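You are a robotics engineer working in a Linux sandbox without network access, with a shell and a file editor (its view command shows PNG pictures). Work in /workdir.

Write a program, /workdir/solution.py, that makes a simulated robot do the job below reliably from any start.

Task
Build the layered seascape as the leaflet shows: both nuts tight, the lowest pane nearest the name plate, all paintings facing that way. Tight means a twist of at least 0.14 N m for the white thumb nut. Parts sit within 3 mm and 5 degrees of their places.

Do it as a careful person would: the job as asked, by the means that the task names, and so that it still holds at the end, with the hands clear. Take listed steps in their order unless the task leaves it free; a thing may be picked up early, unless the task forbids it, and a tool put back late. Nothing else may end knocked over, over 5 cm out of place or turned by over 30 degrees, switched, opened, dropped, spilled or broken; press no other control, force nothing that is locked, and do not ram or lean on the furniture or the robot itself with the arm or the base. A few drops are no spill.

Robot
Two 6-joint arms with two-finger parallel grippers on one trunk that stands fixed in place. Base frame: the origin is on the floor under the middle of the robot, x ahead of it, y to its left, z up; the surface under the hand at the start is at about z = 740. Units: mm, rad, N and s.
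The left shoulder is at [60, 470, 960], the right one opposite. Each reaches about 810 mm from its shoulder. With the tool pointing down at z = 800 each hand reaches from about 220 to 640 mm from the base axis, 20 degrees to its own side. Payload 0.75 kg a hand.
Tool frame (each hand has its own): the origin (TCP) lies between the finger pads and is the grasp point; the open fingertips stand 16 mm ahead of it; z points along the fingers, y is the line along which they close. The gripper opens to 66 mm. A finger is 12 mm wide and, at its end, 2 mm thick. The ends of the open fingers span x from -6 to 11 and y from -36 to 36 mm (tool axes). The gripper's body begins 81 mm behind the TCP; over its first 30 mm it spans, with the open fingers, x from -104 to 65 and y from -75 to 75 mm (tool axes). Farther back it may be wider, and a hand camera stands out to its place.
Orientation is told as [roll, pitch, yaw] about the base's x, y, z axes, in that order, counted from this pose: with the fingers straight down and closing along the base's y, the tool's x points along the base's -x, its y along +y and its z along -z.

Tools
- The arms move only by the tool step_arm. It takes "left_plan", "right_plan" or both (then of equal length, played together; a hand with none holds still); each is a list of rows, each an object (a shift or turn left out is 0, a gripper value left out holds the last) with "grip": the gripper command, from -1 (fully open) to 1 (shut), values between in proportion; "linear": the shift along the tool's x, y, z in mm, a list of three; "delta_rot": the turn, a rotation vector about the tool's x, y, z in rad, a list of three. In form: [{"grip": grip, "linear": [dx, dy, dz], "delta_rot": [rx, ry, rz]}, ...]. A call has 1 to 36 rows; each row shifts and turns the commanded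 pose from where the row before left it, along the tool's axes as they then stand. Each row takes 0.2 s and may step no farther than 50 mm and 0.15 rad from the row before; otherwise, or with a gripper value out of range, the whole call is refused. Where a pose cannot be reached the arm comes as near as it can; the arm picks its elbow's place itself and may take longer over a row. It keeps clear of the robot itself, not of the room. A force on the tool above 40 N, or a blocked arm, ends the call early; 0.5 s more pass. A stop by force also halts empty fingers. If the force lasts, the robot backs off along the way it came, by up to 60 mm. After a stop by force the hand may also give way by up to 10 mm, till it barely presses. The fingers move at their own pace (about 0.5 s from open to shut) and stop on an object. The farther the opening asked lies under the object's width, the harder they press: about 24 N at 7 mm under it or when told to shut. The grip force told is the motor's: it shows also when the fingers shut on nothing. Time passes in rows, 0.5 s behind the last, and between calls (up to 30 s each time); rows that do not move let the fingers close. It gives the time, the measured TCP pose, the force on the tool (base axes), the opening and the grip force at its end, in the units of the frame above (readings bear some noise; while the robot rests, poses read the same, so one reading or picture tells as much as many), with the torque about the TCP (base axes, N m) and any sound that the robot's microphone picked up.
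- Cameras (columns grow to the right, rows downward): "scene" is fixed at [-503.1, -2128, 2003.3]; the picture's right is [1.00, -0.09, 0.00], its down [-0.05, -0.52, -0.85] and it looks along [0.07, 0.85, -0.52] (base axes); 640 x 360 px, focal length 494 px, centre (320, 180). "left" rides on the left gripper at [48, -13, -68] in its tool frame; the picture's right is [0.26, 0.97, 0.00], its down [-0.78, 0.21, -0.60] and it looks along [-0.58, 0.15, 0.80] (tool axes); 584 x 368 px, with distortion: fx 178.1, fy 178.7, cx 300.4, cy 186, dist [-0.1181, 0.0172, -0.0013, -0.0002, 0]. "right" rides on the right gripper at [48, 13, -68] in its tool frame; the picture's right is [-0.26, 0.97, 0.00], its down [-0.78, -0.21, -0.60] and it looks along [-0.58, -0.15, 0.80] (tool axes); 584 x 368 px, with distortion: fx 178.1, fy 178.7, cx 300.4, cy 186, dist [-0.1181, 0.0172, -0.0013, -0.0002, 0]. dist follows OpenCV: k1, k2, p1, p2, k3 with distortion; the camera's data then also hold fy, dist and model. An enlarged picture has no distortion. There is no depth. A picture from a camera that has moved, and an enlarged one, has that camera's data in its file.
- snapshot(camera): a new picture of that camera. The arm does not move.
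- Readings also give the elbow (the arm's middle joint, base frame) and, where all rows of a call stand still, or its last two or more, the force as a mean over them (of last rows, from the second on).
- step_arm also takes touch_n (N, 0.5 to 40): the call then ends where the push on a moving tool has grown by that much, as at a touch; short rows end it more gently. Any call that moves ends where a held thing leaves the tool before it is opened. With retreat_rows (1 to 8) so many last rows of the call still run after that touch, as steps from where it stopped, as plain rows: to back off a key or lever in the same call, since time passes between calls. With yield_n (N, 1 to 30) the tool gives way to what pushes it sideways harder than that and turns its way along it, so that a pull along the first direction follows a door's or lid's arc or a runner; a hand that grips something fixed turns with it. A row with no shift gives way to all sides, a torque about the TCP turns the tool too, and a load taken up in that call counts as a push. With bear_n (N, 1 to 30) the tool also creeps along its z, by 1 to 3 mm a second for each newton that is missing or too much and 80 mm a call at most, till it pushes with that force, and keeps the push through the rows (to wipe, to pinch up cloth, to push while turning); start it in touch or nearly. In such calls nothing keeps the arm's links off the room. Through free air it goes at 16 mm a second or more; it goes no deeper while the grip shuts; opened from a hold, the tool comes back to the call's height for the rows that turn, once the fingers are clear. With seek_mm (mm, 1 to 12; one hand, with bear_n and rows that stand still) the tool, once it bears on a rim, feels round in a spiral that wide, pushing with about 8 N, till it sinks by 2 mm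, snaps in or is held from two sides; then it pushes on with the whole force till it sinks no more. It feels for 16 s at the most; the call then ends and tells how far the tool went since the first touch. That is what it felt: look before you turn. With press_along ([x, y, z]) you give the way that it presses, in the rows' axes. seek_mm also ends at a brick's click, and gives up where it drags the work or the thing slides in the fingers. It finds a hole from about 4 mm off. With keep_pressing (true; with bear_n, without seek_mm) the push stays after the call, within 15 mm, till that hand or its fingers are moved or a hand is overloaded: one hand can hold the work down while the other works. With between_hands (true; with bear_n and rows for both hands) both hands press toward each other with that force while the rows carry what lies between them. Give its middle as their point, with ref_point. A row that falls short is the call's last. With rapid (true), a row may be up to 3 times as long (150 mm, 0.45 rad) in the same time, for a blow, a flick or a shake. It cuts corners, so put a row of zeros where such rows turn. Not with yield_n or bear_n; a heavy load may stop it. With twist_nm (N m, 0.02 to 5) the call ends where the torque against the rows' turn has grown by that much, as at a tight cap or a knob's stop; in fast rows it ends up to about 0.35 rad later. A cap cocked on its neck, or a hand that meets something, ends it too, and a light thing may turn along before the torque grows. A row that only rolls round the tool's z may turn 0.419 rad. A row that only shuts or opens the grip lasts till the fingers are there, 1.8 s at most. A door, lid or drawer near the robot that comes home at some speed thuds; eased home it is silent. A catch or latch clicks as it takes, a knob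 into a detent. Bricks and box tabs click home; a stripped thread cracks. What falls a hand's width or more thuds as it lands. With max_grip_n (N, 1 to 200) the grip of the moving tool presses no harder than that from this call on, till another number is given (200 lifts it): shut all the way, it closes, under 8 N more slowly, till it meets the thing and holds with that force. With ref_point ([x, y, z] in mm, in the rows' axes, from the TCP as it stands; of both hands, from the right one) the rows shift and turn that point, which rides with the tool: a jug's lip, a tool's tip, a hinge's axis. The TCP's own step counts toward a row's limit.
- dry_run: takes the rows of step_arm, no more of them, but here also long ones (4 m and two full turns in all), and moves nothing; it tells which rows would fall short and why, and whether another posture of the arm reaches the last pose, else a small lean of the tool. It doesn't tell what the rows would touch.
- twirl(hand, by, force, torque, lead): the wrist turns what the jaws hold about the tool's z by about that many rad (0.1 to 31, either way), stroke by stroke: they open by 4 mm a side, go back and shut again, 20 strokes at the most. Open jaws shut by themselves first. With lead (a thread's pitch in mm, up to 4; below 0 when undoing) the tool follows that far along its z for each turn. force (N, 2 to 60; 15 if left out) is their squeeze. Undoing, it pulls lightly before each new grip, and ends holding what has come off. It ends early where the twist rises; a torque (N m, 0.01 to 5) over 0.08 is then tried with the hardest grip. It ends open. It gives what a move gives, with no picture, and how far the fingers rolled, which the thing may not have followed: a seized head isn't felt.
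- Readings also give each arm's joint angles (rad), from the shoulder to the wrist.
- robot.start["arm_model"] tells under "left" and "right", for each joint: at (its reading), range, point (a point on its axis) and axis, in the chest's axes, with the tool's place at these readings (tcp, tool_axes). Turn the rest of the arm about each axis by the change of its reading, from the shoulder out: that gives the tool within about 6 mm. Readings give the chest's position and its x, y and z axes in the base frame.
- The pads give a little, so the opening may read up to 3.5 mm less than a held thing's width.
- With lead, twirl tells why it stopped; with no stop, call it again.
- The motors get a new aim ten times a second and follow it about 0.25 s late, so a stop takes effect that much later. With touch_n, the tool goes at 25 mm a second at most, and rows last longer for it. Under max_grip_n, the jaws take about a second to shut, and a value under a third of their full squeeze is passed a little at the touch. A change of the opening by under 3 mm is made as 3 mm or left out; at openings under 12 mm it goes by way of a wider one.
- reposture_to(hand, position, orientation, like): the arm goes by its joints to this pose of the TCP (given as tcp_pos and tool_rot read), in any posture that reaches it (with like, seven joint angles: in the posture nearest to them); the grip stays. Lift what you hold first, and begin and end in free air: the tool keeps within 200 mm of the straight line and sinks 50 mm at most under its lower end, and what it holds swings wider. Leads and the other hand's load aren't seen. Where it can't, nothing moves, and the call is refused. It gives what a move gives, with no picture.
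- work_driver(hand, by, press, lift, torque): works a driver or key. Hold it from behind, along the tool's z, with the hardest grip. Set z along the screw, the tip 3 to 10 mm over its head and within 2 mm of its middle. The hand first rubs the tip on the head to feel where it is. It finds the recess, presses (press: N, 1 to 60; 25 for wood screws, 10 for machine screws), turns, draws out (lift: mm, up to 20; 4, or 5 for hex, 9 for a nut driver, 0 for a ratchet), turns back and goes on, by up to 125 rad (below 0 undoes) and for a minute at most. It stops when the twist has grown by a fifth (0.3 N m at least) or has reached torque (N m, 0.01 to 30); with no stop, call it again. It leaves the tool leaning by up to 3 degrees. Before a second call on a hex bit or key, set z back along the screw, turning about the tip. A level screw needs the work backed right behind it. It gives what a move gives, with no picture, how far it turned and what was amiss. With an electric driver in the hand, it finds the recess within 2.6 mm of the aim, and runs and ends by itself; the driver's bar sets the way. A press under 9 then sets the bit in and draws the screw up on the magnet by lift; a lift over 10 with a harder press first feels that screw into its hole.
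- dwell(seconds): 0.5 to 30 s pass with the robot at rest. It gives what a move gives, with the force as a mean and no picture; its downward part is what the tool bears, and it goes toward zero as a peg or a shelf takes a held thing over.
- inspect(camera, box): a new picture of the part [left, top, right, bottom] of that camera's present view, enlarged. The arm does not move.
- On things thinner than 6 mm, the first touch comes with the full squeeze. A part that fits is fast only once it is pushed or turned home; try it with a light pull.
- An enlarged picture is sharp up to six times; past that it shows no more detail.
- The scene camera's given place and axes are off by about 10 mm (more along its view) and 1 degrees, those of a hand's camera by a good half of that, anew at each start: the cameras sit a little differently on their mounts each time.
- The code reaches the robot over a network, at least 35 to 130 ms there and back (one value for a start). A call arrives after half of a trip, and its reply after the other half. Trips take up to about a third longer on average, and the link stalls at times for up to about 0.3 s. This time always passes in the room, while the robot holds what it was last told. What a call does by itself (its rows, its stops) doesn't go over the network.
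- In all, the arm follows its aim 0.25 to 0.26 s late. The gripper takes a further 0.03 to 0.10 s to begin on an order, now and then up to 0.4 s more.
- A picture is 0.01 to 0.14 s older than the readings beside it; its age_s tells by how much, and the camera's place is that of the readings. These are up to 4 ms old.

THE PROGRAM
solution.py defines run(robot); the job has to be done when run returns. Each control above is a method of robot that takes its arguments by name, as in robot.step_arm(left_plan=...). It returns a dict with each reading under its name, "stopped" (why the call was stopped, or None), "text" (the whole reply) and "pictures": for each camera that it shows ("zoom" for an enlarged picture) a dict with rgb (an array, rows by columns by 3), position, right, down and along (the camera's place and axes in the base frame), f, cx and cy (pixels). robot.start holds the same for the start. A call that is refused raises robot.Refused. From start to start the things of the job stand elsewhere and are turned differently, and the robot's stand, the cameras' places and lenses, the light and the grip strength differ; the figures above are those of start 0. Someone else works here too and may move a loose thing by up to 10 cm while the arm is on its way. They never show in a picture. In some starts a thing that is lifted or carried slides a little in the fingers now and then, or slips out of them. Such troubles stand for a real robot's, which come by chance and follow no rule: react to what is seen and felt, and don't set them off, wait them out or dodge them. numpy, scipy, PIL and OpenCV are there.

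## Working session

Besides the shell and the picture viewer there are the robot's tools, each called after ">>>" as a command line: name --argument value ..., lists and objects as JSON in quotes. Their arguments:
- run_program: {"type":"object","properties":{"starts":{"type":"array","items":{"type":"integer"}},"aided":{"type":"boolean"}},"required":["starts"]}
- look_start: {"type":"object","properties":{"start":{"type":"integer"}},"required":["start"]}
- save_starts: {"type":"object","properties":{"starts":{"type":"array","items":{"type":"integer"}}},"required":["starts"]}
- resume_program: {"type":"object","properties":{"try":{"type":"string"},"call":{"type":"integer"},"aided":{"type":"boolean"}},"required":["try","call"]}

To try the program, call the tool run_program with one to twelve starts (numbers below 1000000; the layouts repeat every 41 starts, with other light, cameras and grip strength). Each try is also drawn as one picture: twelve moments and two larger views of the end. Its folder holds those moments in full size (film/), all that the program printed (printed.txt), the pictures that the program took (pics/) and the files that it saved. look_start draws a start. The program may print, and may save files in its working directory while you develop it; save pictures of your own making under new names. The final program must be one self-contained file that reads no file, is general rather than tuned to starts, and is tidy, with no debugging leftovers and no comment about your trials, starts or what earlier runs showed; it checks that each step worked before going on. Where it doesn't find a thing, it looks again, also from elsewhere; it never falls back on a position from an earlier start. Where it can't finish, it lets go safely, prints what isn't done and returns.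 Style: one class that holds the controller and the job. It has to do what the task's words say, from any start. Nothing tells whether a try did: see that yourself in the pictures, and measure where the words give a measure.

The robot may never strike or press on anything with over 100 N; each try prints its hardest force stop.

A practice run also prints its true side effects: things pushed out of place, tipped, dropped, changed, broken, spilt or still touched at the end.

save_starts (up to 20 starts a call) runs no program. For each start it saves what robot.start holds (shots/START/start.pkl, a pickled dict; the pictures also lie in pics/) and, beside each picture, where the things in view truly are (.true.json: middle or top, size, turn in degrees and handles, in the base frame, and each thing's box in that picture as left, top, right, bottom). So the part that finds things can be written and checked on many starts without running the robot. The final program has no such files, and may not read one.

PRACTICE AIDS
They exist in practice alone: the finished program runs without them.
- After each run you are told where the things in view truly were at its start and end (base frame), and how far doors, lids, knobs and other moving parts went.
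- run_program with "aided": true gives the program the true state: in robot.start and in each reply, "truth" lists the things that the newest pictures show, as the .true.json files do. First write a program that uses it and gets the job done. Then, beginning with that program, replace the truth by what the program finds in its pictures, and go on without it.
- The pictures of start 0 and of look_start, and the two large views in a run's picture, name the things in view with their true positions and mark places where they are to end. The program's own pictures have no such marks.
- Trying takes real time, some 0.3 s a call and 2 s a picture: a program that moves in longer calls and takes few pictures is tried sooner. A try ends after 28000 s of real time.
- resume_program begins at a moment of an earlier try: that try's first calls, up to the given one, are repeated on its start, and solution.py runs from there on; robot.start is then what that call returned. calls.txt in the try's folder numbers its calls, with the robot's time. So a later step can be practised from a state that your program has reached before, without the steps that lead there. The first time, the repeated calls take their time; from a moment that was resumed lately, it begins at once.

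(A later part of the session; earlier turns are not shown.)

View /tmp/m.png

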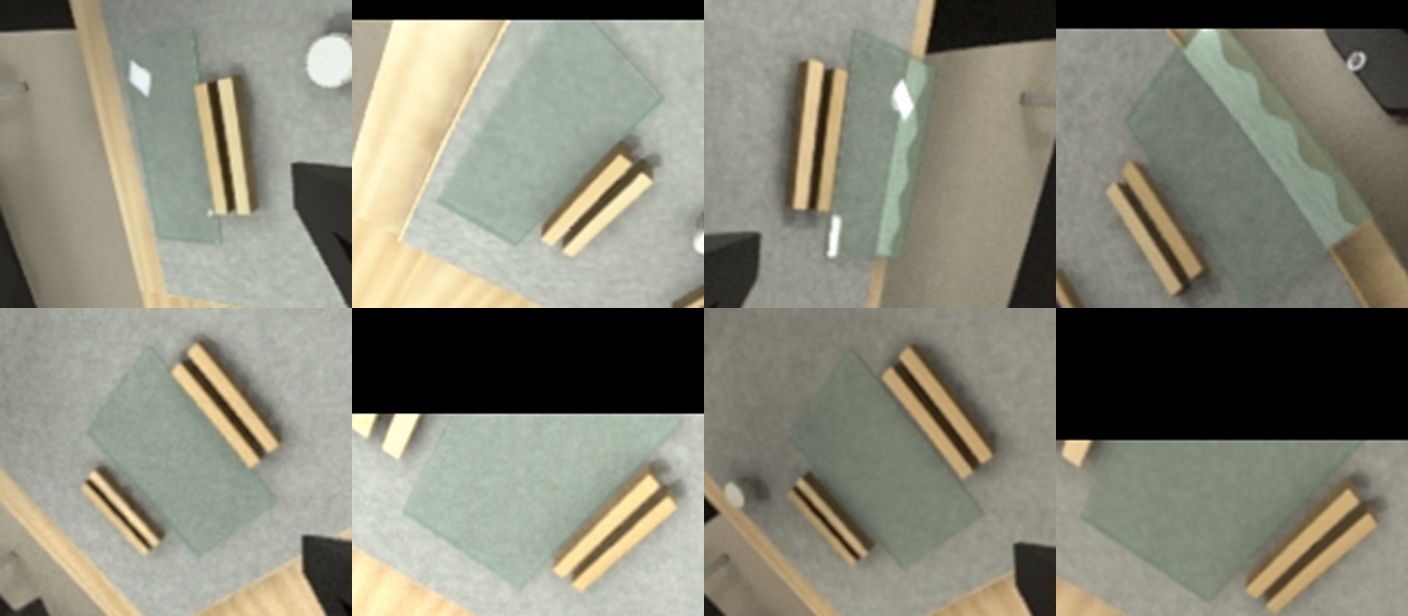

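```bash
cd /workdir && ls && wc -l src/*.py && awk 'length>120{print FILENAME": "FNR}' src/*.py
```

```text
cfg.json
dev
fallback_027.py
mk.sh
mont.py
pics
runs
shots
solution.py
src
start0
tab.py
   182 src/a_geom.py
   435 src/b_shapes.py
   330 src/c_core.py
   224 src/d_motion.py
   227 src/e_find.py
   162 src/f_plan.py
   566 src/g_skill.py
     4 src/z_run.py
  2130 total
```

```bash
cd /workdir && cat src/a_geom.py src/b_shapes.py src/c_core.py
```

```text
"""Builds the layered seascape: light bar, rails, thumb nuts, then the panes.

The hand cameras fit edge models of the parts. One Kalman filter holds the
errors of both arms and the poses of all parts, so that every picture also
calibrates the arm that took it. Units are mm and rad; poses are 4 x 4
matrices, and the geometry helpers work on stacks of them.
"""
import contextlib
import functools
import itertools
from types import SimpleNamespace as Record

import cv2
import numpy as np
from numpy import degrees, pi, radians
from numpy.linalg import inv, norm
from scipy.spatial import ConvexHull, KDTree
from scipy.spatial.transform import Rotation

X, Y, Z = np.eye(3)
SIDE = {"left": 1, "right": -1}
OTHER = {"left": "right", "right": "left"}
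DOWN = np.diag([-1.0, 1, -1, 1])            # the tool at roll = pitch = yaw = 0
FLOOR = 750.0                               # top of the felt board
TABLE = 740.0


# ---------------------------------------------------------------- geometry

def pose(turn=(0, 0, 0), shift=(0, 0, 0)):
    """The pose with this rotation vector and this position."""
    turn, shift = np.broadcast_arrays(np.asarray(turn, float), np.asarray(shift, float))
    M = np.zeros(turn.shape[:-1] + (4, 4))
    M[..., :3, :3] = Rotation.from_rotvec(turn.reshape(-1, 3).copy()).as_matrix().reshape(turn.shape + (3,))
    M[..., :3, 3], M[..., 3, 3] = shift, 1
    return M


def spin(axis, angle):
    return pose(np.multiply.outer(angle, axis))


def move(shift):
    return pose(shift=shift)


def twist(M):
    """Rotation vector and position of a pose, as six numbers."""
    turn = Rotation.from_matrix(M[..., :3, :3].reshape(-1, 3, 3)).as_rotvec()
    return np.concatenate([turn.reshape(M.shape[:-2] + (3,)), M[..., :3, 3]], -1)


def untwist(t):
    return pose(t[..., :3], t[..., 3:])


def adjoint(M):
    """Turns a small twist about the frame M into one about the frame that M is given in."""
    turn = M[:3, :3]
    return np.block([[turn, np.zeros((3, 3))], [np.cross(M[:3, 3], turn, axis=0), turn]])


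def carry(M, points):
    """Points moved by a pose."""
    return np.asarray(points, float) @ np.swapaxes(M[..., :3, :3], -1, -2) + (
        M[..., None, :3, 3] if np.ndim(points) > 1 else M[..., :3, 3])


def yaw_of(M):
    return np.arctan2(M[..., 1, 0], M[..., 0, 0])


def wrap(angle):
    return (angle + pi) % (2 * pi) - pi


def flat(x, y, yaw, z=FLOOR):
    """The pose of a thing that stands upright."""
    return pose(np.multiply.outer(yaw, Z), np.stack(np.broadcast_arrays(x, y, z), -1))


def slid(M, toward):
    """The pose, shifted level and turned about the upright till it is like the other one."""
    return flat(*toward[:2, 3], yaw_of(toward @ inv(M)), M[2, 3]) @ move(-M[:3, 3]) @ M


def line(a, b, step=20):
    """Poses from just after a to b, along a straight line."""
    way = twist(inv(a) @ b)
    count = 1 + int(max(norm(way[3:]), 150 * norm(way[:3])) / step)
    return a @ untwist(np.outer(np.arange(1, count + 1) / count, way))


def reading_pose(reply, hand):
    turn = Rotation.from_euler("xyz", reply[hand + "_tool_rot"]).as_rotvec()
    return pose(turn, reply[hand + "_tcp_pos"]) @ DOWN


# ---------------------------------------------------------------- the arms

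AIM_LOW = np.array([-3.04, -1.8, 0.25, -3.04, 0.05, -3.04])
AIM_HIGH = np.array([3.04, 1.215, 3.09, 3.04, 2.19, 3.04])
JOINT_LOW = np.array([-2.0, -1.7, 0.2, -3.0, 0.3, -3.0])            # what plans keep to
JOINT_HIGH = np.array([2.6, 1.19, 2.9, 3.0, 2.16, 3.0])
JOINT_FRICTION = np.array([2.5, 8.0, 7.5, 2.6, 4.5, 3.0]) / 1000
JOINT_GIVE = np.array([0, -3.1, -1.7, -10.0, -6.0, 0]) / 1000       # rad per N m of weight
WORTH_TURNING = np.array([0.7, 2.5, 2.0, 1.5, 1.5, 1.5]) / 1000     # least move for which a joint reverses
REACH = 598.0                               # shoulder to wrist
UPPER_ARM = np.array([59.55, 0, 300])


def shoulder(hand):
    return np.array([60.0, 470 * SIDE[hand], 960])


def links(hand, q):
    """The frames of the six joints, and last that of the tool."""
    axes = (-SIDE[hand] * Z, Y, Y) + (-SIDE[hand] * Z, Y, -SIDE[hand] * Z)
    steps = (shoulder(hand), 0 * Z, UPPER_ARM, 300 * Z, 0 * Z, 0 * Z)
    frames = [np.eye(4)]
    for k, (axis, step) in enumerate(zip(axes, steps)):
        frames.append(frames[-1] @ pose(np.multiply.outer(q[..., k], axis), step))
    return frames[1:] + [frames[-1] @ move(200 * Z)], axes


def forward(hand, q):
    return links(hand, q)[0][-1]


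def stretch(hand, M):
    """Distance from the shoulder to the wrist."""
    return norm(M[..., :3, 3] - 200 * M[..., :3, 2] - shoulder(hand), axis=-1)


def backward(hand, M):
    """Joint angles for a tool pose, elbow up."""
    wrist = M[..., :3, 3] - 200 * M[..., :3, 2] - shoulder(hand)
    upper, crook = norm(UPPER_ARM), np.arctan2(UPPER_ARM[0], UPPER_ARM[2])
    bend = np.arccos(np.clip((norm(wrist, axis=-1) ** 2 - upper ** 2 - 9e4) / (600 * upper), -1, 1))
    bearing = np.arctan2(wrist[..., 1], wrist[..., 0])
    slope = (np.arctan2(norm(wrist[..., :2], axis=-1), wrist[..., 2])
             - np.arctan2(300 * np.sin(bend), upper + 300 * np.cos(bend)))
    W = spin(Y, -slope - bend) @ spin(Z, -bearing) @ M
    side = SIDE[hand]
    return np.stack([-side * bearing, slope - crook, bend + crook,
                     -side * np.arctan2(W[..., 1, 2], W[..., 0, 2]),
                     np.arccos(np.clip(W[..., 2, 2], -1, 1)),
                     -side * np.arctan2(W[..., 2, 1], -W[..., 2, 0])], -1)


def weight_torques(hand, q):
    """Torque (N m) of the arm's own weight about each joint."""
    frames, axes = links(hand, q)
    masses = ((1, 0.8, UPPER_ARM * 0.6), (2, 0.7, 170 * Z), (5, 0.9, 90 * Z))
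    total = np.zeros(np.shape(q))
    for link, mass, centre in masses:
        point = carry(frames[link], centre)
        for k in range(1, min(link, 4) + 1):
            lever = np.cross(point - frames[k][..., :3, 3], -9.8e-3 * mass * Z)
            total[..., k] += ((frames[k][..., :3, :3] @ axes[k]) * lever).sum(-1)
    return total


def within_reach(hand, M):
    """The pose, drawn level toward the shoulder as far as the arm's length asks."""
    wrist = M[:3, 3] - 200 * M[:3, 2] - shoulder(hand)
    share = np.sqrt(max(REACH ** 2 - wrist[2] ** 2, 0)) / norm(wrist[:2])
    return move(min(share - 1, 0) * wrist * [1, 1, 0]) @ M


def rows_between(hand, a, b, pace=1.0):
    """Rows of step_arm that take the aim from one set of joint angles to another."""
    poses = forward(hand, np.linspace(a, b, 9))
    steps = twist(inv(poses[:-1]) @ poses[1:])
    size = max(norm(steps[:, :3], axis=1).max() / 0.14, norm(steps[:, 3:], axis=1).max() / 46) * 8
    poses = forward(hand, np.linspace(a, b, int(size / pace) + 2))
    return [{"delta_rot": step[:3].tolist(), "linear": step[3:].tolist()}
            for step in twist(inv(poses[:-1]) @ poses[1:])]


def grip_for(opening):
    return float(np.clip(1 - opening / 33, -1, 1))


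# ---------------------------------------------------------------- shapes

def box(x0, x1, y0, y1, z0, z1):
    return np.array(list(itertools.product((x0, x1), (y0, y1), (z0, z1))), float)


def rod(x, y, *rings, sides=16):
    """A solid of revolution from its (radius, height) rings."""
    angles = np.arange(sides) * 2 * pi / sides
    return np.array([[x + r * np.cos(a), y + r * np.sin(a), z] for r, z in rings for a in angles])


def oval(x, y, half_x, half_y):
    angles = np.linspace(0, 2 * pi, 17)
    return np.c_[x + half_x * np.cos(angles), y + half_y * np.sin(angles)]


def ripple(level, swing, crest, period):
    """A wavy line across a painting."""
    x = np.linspace(-58.5, 58.5, 41)
    return np.c_[x, level + swing * np.cos(2 * pi * (x - crest) / period)]


def tint(colours):
    """Colours without their brightness."""
    logs = np.log(np.add(colours, 10))
    return logs - logs.mean(-1, keepdims=True)


def planes_of(corners):
    planes = ConvexHull(corners).equations
    return planes[np.unique(np.round(planes, 4) + 0.0, axis=0, return_index=True)[1]]


def edge_samples(a, b, left, right, step):
    """Rows of point, stretch of edge, and the normals on its two sides."""
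    count = max(1, round(norm(b - a) / step))
    return [np.r_[a + (b - a) * (k + 0.5) / count, (b - a) / count, left, right] for k in range(count)]


def model(solids, marks=(), step=2.5, coarse=None, seen_from=(Z, Z)):
    """The edges of a union of convex solids, and the lines that are drawn on it and seen from these sides.

    The coarse boxes stand for the shape where it hides or hinders something.
    """
    hulls = [planes_of(corners) for corners in solids]
    rows, owner = [], []
    for number, corners in enumerate(solids):
        hull = ConvexHull(corners)
        normals = hull.equations[:, :3]
        for face, corner in itertools.product(range(len(normals)), range(3)):
            beside = hull.neighbors[face, corner]
            if beside > face and normals[face] @ normals[beside] < 0.9999:
                ends = corners[np.delete(hull.simplices[face], corner)]
                rows += edge_samples(*ends, normals[face], normals[beside], step)
        owner += [number] * (len(rows) - len(owner))
    rows, owner = np.array(rows), np.array(owner)
    angles = (np.arange(24)[:, None] + 0.37) * pi / 12
    across = np.cross(rows[:, 3:6] / norm(rows[:, 3:6], axis=1)[:, None], rows[:, 6:9])
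    probes = rows[:, None, :3] + 0.1 * (np.cos(angles) * rows[:, None, 6:9] + np.sin(angles) * across[:, None])
    inside = np.array([(probes @ h[:, :3].T + h[:, 3] < 1e-6).all(2) for h in hulls])
    filled = inside.any(0).sum(1)
    joint = filled > inside[owner, np.arange(len(rows))].sum(1)
    rows[joint, 6:] = 0
    rows = list(rows[~joint | ((filled != 12) & (filled < 23))])
    for mark in marks:
        for a, b in itertools.pairwise(mark):
            rows += edge_samples(a, b, *seen_from, step)
    rows = np.array(rows)
    bend = (rows[:, 6:9] * rows[:, 9:]).sum(1)
    coarse = coarse or [np.vstack(solids)]
    return Record(points=rows[:, :3], along=rows[:, 3:6], left=rows[:, 6:9], right=rows[:, 9:],
                  smooth=(bend > 0.9) & (bend < 0.9999), hulls=hulls, bold=0.12,
                  corners=coarse[0], middle=(coarse[0].min(0) + coarse[0].max(0)) / 2,
                  outer=[planes_of(c) for c in coarse], cloud=np.vstack([cloud(c, 2.4 * step) for c in coarse]))


def joined(shape, part, M):
    """The shape with a part fixed to it at M."""
    turn, back = M[:3, :3].T, inv(M)
    rows = dict(points=carry(M, part.points), cloud=carry(M, part.cloud), smooth=part.smooth,
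                along=part.along @ turn, left=part.left @ turn, right=part.right @ turn)
    more = {name: np.concatenate([getattr(shape, name), values]) for name, values in rows.items()}
    for name in ("hulls", "outer"):
        more[name] = getattr(shape, name) + [planes @ back for planes in getattr(part, name)]
    return Record(**{**vars(shape), **more})


def lying(shape, quarters):
    """The pose in which the shape, rolled about its x by so many quarter turns, rests over the origin."""
    rolled = spin(X, quarters * pi / 2) @ move(-shape.middle)
    return move(-carry(rolled, shape.corners)[:, 2].min() * Z) @ rolled


def cloud(corners, step):
    """Points all over the faces of a box."""
    low, high = corners.min(0), corners.max(0)
    grid = np.array(list(itertools.product(*(np.linspace(a, b, 2 + int((b - a) / step)) for a, b in zip(low, high)))))
    return grid[((grid == low) | (grid == high)).any(1)]


def hidden(hulls, eye, points):
    """Which points lie behind one of these convex solids."""
    rays = points - eye
    length = norm(rays, axis=1)
    result = np.zeros(len(points), bool)
    for planes in hulls:
        slope = rays @ planes[:, :3].T / length[:, None]
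        meet = -(planes[:, :3] @ eye + planes[:, 3] + 0.05) / np.where(abs(slope) < 1e-9, 1e-9, slope)
        leave = np.minimum(np.where(slope >= 0, meet, np.inf).min(1), length - 0.4)
        result |= np.where(slope < 0, meet, 0).max(1) < leave
    return result


DECK = 22.0                                 # top of the base
CHANNEL_FLOOR = 13.2
PIN_Y = 71.6
STUD_TOP = 56.0
RAIL_HOLE_Y = 6.0
RAIL_HEIGHT = 26.0
NOTCH_FLOOR = 9.0
PITCH = 22.0                                # from notch to notch

# The panes from the name plate back: height, main colour, the line up to which that goes, and other bold lines.
PANES = {
    "sand": (50, (148, 127, 93), ripple(41.2, 2.65, 22, 142), oval(-19, 21.6, 11.3, 11.3)),
    "surf": (62, (150, 170, 168), ripple(28.5, 1.85, -16, 29), ripple(55, 2.4, -7.6, 29)),
    "wave": (74, (44, 112, 111), ripple(67, 2.85, 0, 46.7), oval(-24.3, 44, 9, 4.1), oval(14.8, 30.7, 9, 4.1)),
    "boat": (86, (42, 57, 114), ripple(70.2, 1.5, 0, 33.4),
             [(-38.5, 72.5), (-29, 83.7), (-19.5, 72.5)], [(-37, 66.3), (-21, 66.3)]),
    "lighthouse": (98, (82, 113, 52), [(-58.5, 71.6), (58.5, 82.9)],
                   [(26.7, 80), (28.1, 93.7), (34.2, 93.7), (35.6, 80)]),
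    "hill": (110, (93, 63, 125), [(-58.5, 97), (-43, 105.8), (-27.3, 96), (-13.7, 100), (6.1, 85.2), (58.5, 81.3)]),
    "sunset": (122, (180, 109, 52), [(-58.5, 120.5), (58.5, 120.5)],
               oval(8, 101.6, 13, 13), [(-58.5, 68.2), (58.5, 68.2)])}
GLASS_TINT = np.array([-0.08, 0.04, 0.04])
HOLDERS = [(-200, -275), (-215, 275), (-90, -275), (-130, 275), (-45, 275), (25, -295), (47, 295)]


def base_model():
    """The base, which stands on low feet; its name plate is on the face toward -x."""
    solids, pins = [box(-92, 92, -92, 92, 2.8, CHANNEL_FLOOR)], []
    for s in (1, -1):
        solids += [box(-92, 92, 11.7 * s, 92 * s, CHANNEL_FLOOR, DECK),
                   box(75.8 * s, 92 * s, -11.7, 11.7, CHANNEL_FLOOR, DECK)]
        pins += [rod(x, PIN_Y * s, (3, DECK), (3, DECK + 12.6), (1.9, DECK + 14.2)) for x in (-66, 66)]
        pins.append(rod(0, PIN_Y * s, (2.7, DECK), (2.7, STUD_TOP - 0.8), (1.9, STUD_TOP)))
    return model(solids + pins, coarse=[box(-92, 92, -92, 92, 0, DECK)] + pins)


def rail_model():
    """A rail; its notches open toward -y."""
    solids = [box(-86, 86, -4.9, 17, 0, RAIL_HEIGHT), box(-86, 86, -16.5, -4.9, 0, NOTCH_FLOOR)]
    tooth = [(8, NOTCH_FLOOR), (8, RAIL_HEIGHT - 4.1), (6.2, RAIL_HEIGHT + 0.06)]
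    for middle in (np.arange(8) - 3.5) * PITCH:
        solids.append(np.array([[middle + x * s, y, z] for x, z in tooth for s in (1, -1) for y in (-16.5, -4.9)]))
    return model(solids, [np.insert(oval(x, RAIL_HOLE_Y, 3.5, 3.5), 2, RAIL_HEIGHT, 1) for x in (-66, 0, 66)])


def bar_model():
    lamp = np.array([[-3.2, -3.7, 16], [3.2, -3.7, 16], [3.2, 3.7, 16], [-3.2, 3.7, 16], [-3.2, -3.7, 16]])
    return model([box(-74.7, 74.7, -10.8, 10.8, 0.2, 15.4)], [lamp + 21.1 * k * X for k in range(-3, 4)],
                 coarse=[box(-75, 75, -11, 11, 0, 16)])


def nut_model():
    """A thumb nut, its open end down. Only its top has a sharp rim."""
    shape = model([rod(0, 0, (7.9, 0), (7.9, 3.1), sides=32),
                   rod(0, 0, (7.9, 3.1), (10.35, 5.3), (10.35, 16.6), (9.1, 18), sides=32)])
< truncated lines 354-665 >
...L_HOLE_Y), (1 - side) * pi / 2, DECK)


def nut_seats(side):
    return flat(0, side * PIN_Y, np.arange(6) * pi / 3, DECK + RAIL_HEIGHT)


def pane_seat(number):
    return flat((number - 3) * PITCH, 0, -pi / 2, DECK + NOTCH_FLOOR)


# Ways into the seats. A row holds roll and pitch in degrees, the shift, the height of the lowest corner,
# and how far the wrist sways the part along and across itself. A tilted part enters with one corner,
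# well inside, and then moves over to the walls beside that corner.
BAR_WAY = ((10, 2.5, -2, 2, 12, 0, 0), (10, 2.5, -2, 2, 6.3, 0, 0), (10, 2.5, 1, -1, 6.3, 0, 0),
           (2, 0.5, 0.7, -0.7, 4.5, 0, 0), (0, 0, 0, 0, 2.5, 0, 0))
RAIL_WAY = tuple((0, 0, 0, 0, height, 0, 0) for height in (37, 28, 17, 8)) + ((0, 0, 0, 1, 0, 0, 0),)
NUT_WAY = ((0, 0, 0, 0, 11, 0, 0), (0, 0, 0, 0, 7, 0, 0), (0, 0, 0, 0, 3.8, 0, 0), (0, 0, 0, 0, 3.8, 3, 3))
PANE_WAY = ((0, 6, -4.5, 0, 21, 0, 0), (0, 6, -4.5, 0, 10, 1, 4), (0, 6, 3, 0, 10, 0, 0),
            (0, 0, 2.5, 0, 9, 1.5, 4), (0, 0, 0.5, 0, 1, 0, 0))
BETWEEN_NUTS_WAY = ((0, 6, -4.5, 0, 39, 0, 0), (0, 6, -4.5, 0, 28, 0, 0), (0, 6, 3.5, 0, 28, 0, 0),
                    (0, 3, 3, 0, 21, 0, 0), (0, 3, 2, 0, 10, 1, 4), (0, 0, 0.5, 0, 6, 1.5, 4), (0, 0, 0, 0, 1, 0, 0))


def ways_in(thing):
    """The thing's poses on its way in, in the frame of its seat: one way for each corner that may lead."""
    steps = np.array([np.array(thing.way)[:, :5] * (y, x, x, y, 1) for x in (1, -1) for y in (1, -1)])
    turns = pose(radians(steps[..., :3]) * [1, 1, 0])
    return move(steps[..., 2:] - carry(turns, thing.shape.corners)[..., 2:].min(-2) * Z) @ turns


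def cramp(gap):
    """The cost of so little room round a hand."""
    return 0.6 * max(7 - gap, 0) + 3 * max(4 - gap, 0) if gap > -2 else np.inf


def upright_only(thing):
    """Rules out the grasps that can't spin the thing about its axis."""
    distance = np.where(thing.grasps[:, 2, 2] < -0.999, norm(thing.grasps[:, :3, 3], axis=1), np.inf)
    return np.where(distance < distance.min() + 1, 0, np.inf)


class SeascapeBuilder:
    """Controller and job."""

    def __init__(self, robot):
        self.robot = robot
        self.reply = robot.start
        self.state = np.zeros(2 * len(ARM_SPREAD))
        self.cov = np.diag(np.tile(ARM_SPREAD, 2) ** 2)
        self.things = []
        self.arms = {}
        for number, hand in enumerate(SIDE):
            q = backward(hand, reading_pose(self.reply, hand))
            self.arms[hand] = Record(block=np.arange(len(ARM_SPREAD)) + number * len(ARM_SPREAD),
                                     q=q, slack_at=q, aim=q, way=np.zeros(6), trim=np.zeros((2, 6)),
                                     synced=False, held=None, failed=[])
        for hand, arm in self.arms.items():
            arm.wide = self.view_of(hand, robot.start["pictures"][hand])
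        both_ways, all_round = (0, pi), np.arange(24) * pi / 12
        from_below = np.outer((1, -1), np.arange(75, 151, 15))
        nut_grasps = np.vstack([grasps(0, (11, 15, 19.5), all_round, LEANS), grasps(0, 11, all_round, from_below)])
        self.base = self.add("base", base_model(), least_size=25, least_share=0.6,
                             grasps=grasps((-40, -20, 0, 20, 40), DECK + 9, both_ways, LEANS[2:-2]), width=22)
        self.board = self.add("board", board_model(), least_size=25, least_share=0.5)
        self.leaflet = self.add("leaflet", leaflet_model())
        self.bar = self.add("light bar", bar_model(), least_size=12, least_share=0.6, feature=whiteness,
                            grasps=grasps((-40, -20, 0, 20, 40), 14.5, both_ways, LEANS), width=22,
                            way=BAR_WAY, short=7.3)
        self.rails = [self.add("rail", rail_model(), least_size=15, least_share=0.52, feature=brownness,
                               grasps=grasps((-55, -33, -11, 11, 33, 55), (16, 23), both_ways, LEANS), width=33.5,
                               way=RAIL_WAY, short=5.5) for _ in range(2)]
        self.nuts = [self.add("nut", nut_model(), least_size=4, least_share=0.55, feature=whiteness,
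                              grasps=nut_grasps, width=20.7, way=NUT_WAY, short=10.5) for _ in range(2)]
        self.panes = [self.add(name + " pane", pane_model(height, *painting), least_size=15, least_share=0.5,
                               grasps=grasps((-20, -10, 0, 10, 20), height - 11, both_ways, LEANS), width=5,
                               way=BETWEEN_NUTS_WAY if name == "boat" else PANE_WAY, short=5.5)
                      for name, (height, *painting) in PANES.items()]

    # ------------------------------------------------------------ estimation

    def bend(self, hand, q, errors):
        """How far the joints truly are from their readings."""
        sag = np.zeros(errors.shape[:-1] + (6,))
        sag[..., 1:5] = errors[..., SAG]
        return errors[..., ZEROS] + errors[..., SLACK] + sag * weight_torques(hand, q)

    def root(self, hand, errors):
        lean = errors[..., ROOT]
        return pose(lean * [1, 1, 0], shoulder(hand) + lean * Z) @ move(-shoulder(hand))

    def tool(self, hand, q=None, state=None):
        """Where the tool truly is at these joint readings."""
        arm = self.arms[hand]
        q = arm.q if q is None else q
        errors = (self.state if state is None else state)[..., arm.block]
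        return self.root(hand, errors) @ forward(hand, q + self.bend(hand, q, errors))

    def joints(self, hand, M):
        """The joint readings at which the tool truly is at M."""
        errors = self.state[self.arms[hand].block]
        q = backward(hand, inv(self.root(hand, errors)) @ M)
        return q - self.bend(hand, q, errors)

    def camera(self, view, state=None):
        state = self.state if state is None else state
        mount = untwist(state[..., self.arms[view.hand].block[MOUNT]])
        return self.tool(view.hand, view.q, state) @ view.mount @ mount

    def lens(self, view, state=None):
        return (self.state if state is None else state)[..., self.arms[view.hand].block[LENS]]

    def frame(self, carrier, state=None):
        """The pose of a hand or a thing; with None, of the room."""
        state = self.state if state is None else state
        if carrier is None:
            return np.eye(4)
        if isinstance(carrier, str):
            return self.tool(carrier, state=state)
        return self.frame(carrier.carrier, state) @ carrier.pose @ untwist(state[..., carrier.block])

    def add(self, name, shape, **more):
        """A new thing, not yet found.

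        A picture shows it if it bears out least_share of at least least_size of its edges; feature makes it
        stand out in a top view. It is gripped at this width, and is in its seat if less than short above that.
        """
        size = len(self.state)
        self.state, self.cov = np.pad(self.state, (0, 6)), np.pad(self.cov, (0, 6))
        thing = Record(name=name, kind=name.split()[-1], shape=shape, block=np.arange(size, size + 6),
                       carrier=None, pose=None, **more)
        self.things.append(thing)
        return thing

    def known(self, thing):
        return thing.pose is not None and (not isinstance(thing.carrier, Record) or self.known(thing.carrier))

    def put(self, thing, carrier, M, spread):
        """Forgets where the thing was: it is at M in its carrier's frame."""
        thing.carrier, thing.pose = carrier, M
        self.cov[thing.block] = self.cov[:, thing.block] = 0
        self.doubt(thing, spread)

    def doubt(self, thing, spread):
        self.cov[np.ix_(thing.block, thing.block)] += spread

    def expect(self, view, place, about=None):
        """The pose in the camera's frame, the lens, and their slopes over the state.

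        place gives the pose in the room for a stack of states.
        """
        states = self.state + 1e-5 * np.eye(len(self.state) + 1)[:, 1:]
        M = inv(self.camera(view, states)) @ place(states)
        values = np.c_[twist(inv(M[0] if about is None else about) @ M), self.lens(view, states)]
        return M[0], values[0], (values[1:] - values[0]).T / 1e-5

    def blockers(self, view, thing):
        """What may hide the thing, in the camera's frame."""
        back = inv(self.camera(view))
        result = [(other.shape.outer, back @ self.frame(other))
                  for other in self.things if other is not thing and self.known(other)]
        return result + [(hulls, back @ self.tool(hand, q)) for hand, q, hulls in view.hands]

    def sight(self, view, shape, place, blockers, more=0):
        """Fits a shape near where it is expected; more adds to the covariance of its pose."""
        self.attend(view.hand, view.q)
        M, values, slopes = self.expect(view, place)
        spread = slopes @ self.cov @ slopes.T + np.diag(FIT_FLOOR)
        spread[:6, :6] += more
        return fit_edges(view, shape, M, values[6:], spread, blockers)

    def absorb(self, view, place, fit):
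        """Kalman update with a fit."""
        soften = inv(np.eye(9) + fit.information * FIT_FLOOR)
        information, push = soften @ fit.information, soften @ fit.push
        before = self.state
        for _ in range(2):
            _, values, slopes = self.expect(view, place, fit.pose)
            miss = values - np.r_[np.zeros(6), fit.lens] + slopes @ (before - self.state)
            gain = self.cov @ slopes.T @ inv(np.eye(9) + information @ slopes @ self.cov @ slopes.T)
            self.state = before + gain @ (push - information @ miss)
        self.cov -= gain @ information @ slopes @ self.cov
        self.cov = (self.cov + self.cov.T) / 2
        for thing in self.things:
            if thing.pose is not None:
                thing.pose = thing.pose @ untwist(self.state[thing.block])
            self.state[thing.block] = 0

    def telling(self, view, thing, fit):
        """Whether a fit rests on enough of the thing. A pane must show its face, except to the hand that holds it."""
        if fit is None or fit.size < thing.least_size:
            return False
        ray = carry(fit.pose, thing.shape.middle)
        return thing.kind != "pane" or thing.carrier == view.hand or abs(ray @ fit.pose[:3, 1]) > 0.27 * norm(ray)

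    def see(self, view, thing, motion=None):
        """Takes in what the picture tells of the thing. False if it isn't there, None if out of sight.

        motion is the covariance of a usual move since it was last seen; far less and far more are tried too.
        """
        def place(states):
            return self.frame(thing, states)
        blockers, options = self.blockers(view, thing), []
        for more, handicap in [(0, 0)] if motion is None else [(0.01 * motion, 0), (motion, 0.04), (16 * motion, 0.18)]:
            fit = self.sight(view, thing.shape, place, blockers, more)
            if self.telling(view, thing, fit):
                options.append((fit.share - 0.04 * max(fit.surprise - 3.5, 0), handicap, fit, more))
        if not options:
            return None
        merit, handicap, fit, more = max(options, key=lambda option: option[0] - option[1])
        if merit - min(handicap, 0.08) < thing.least_share:
            return False
        self.doubt(thing, more)
        self.absorb(view, place, fit)
        return True

    def see_in(self, views, thing, motion):
        """Takes in pictures of a thing that may have moved before the first of them; true if one shows it."""
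        seen = False
        for view in views:
            seen = self.see(view, thing, None if seen else motion) or seen
        return seen

    def see_fingers(self, *views):
        """The fingertips show how the camera sits on the hand."""
        def place(states, depth=0):
            return self.tool(view.hand, view.q, states) @ move(depth * view.mount[:3, 2])
        view = Record(**{**vars(views[-1]), "image": np.percentile([v.image for v in views], 70, 0)})
        shape = fingers_model(self.opening(view.hand))
        fits = [self.sight(view, shape, functools.partial(place, depth=depth), []) for depth in (0, -12, 12, -24, 24)]
        fits = [fit for fit in fits if fit is not None and fit.share > 0.6]
        if fits:
            self.absorb(view, place, max(fits, key=lambda fit: fit.share - 0.02 * fit.surprise))

    def view_of(self, hand, picture):
        axes = np.eye(4)
        axes[:3] = np.array([picture[key] for key in ("right", "down", "along", "position")]).T
        hands = [(name, arm.q, [planes_of(corners) - [0, 0, 0, 1 if name == hand else 4]
                                for corners in hand_solids(self.opening(name))[:4 if name == hand else None]])
                 for name, arm in self.arms.items()]
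        return Record(hand=hand, q=self.arms[hand].q, image=picture["rgb"].astype(np.float32), hands=hands,
                      mount=inv(reading_pose(self.reply, hand)) @ untwist(twist(axes)),
                      focal=np.array([picture["f"], picture.get("fy", picture["f"])]),
                      centre=np.array([picture["cx"], picture["cy"]]) - 0.5,
                      dist=picture.get("dist", np.zeros(5)))

    def opening(self, hand):
        return self.reply[hand + "_opening"]

    def attend(self, hand, q):
        """Makes the arm's slack that of this posture: it changes as the arm moves."""
        arm = self.arms[hand]
        travel = abs(q - arm.slack_at).max()
        if travel > 0.002:
            slack, kept = arm.block[SLACK], 0.95 * np.exp(-travel / 0.6)
            self.state[slack] *= kept
            self.cov[slack] *= kept
            self.cov[:, slack] *= kept
            self.cov[slack, slack] += (1 - kept ** 2) * ARM_SPREAD[SLACK] ** 2
            arm.slack_at = q

    def call(self, control, **arguments):
        reply = getattr(self.robot, control)(**arguments)
        if "left_tcp_pos" in reply:
            self.reply = reply
            for hand, arm in self.arms.items():
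                arm.q = backward(hand, reading_pose(reply, hand))
                self.attend(hand, arm.q)
        return reply

    def photograph(self, hand, points=None):
        """A new picture: of the whole view, or enlarged round these points of the room."""
        arm = self.arms[hand]
        if points is None:
            return self.view_of(hand, self.call("snapshot", camera=hand)["pictures"][hand])
        wide = Record(**{**vars(arm.wide), "q": arm.q})
        pixels = project(wide, carry(inv(self.camera(wide)), points), self.lens(wide))
        size = np.array(wide.image.shape[1::-1])
        low, high = np.clip(pixels.min(0) - 8, 0, size), np.clip(pixels.max(0) + 8, 0, size)
        half = size * np.clip(((high - low) / size).max(), 0.2, 1) / 2
        middle = np.clip((low + high) / 2, half, size - half)
        part = [int(round(v)) for v in np.r_[middle - half, middle + half]]
        return self.view_of(hand, self.call("inspect", camera=hand, box=part)["pictures"]["zoom"])
```

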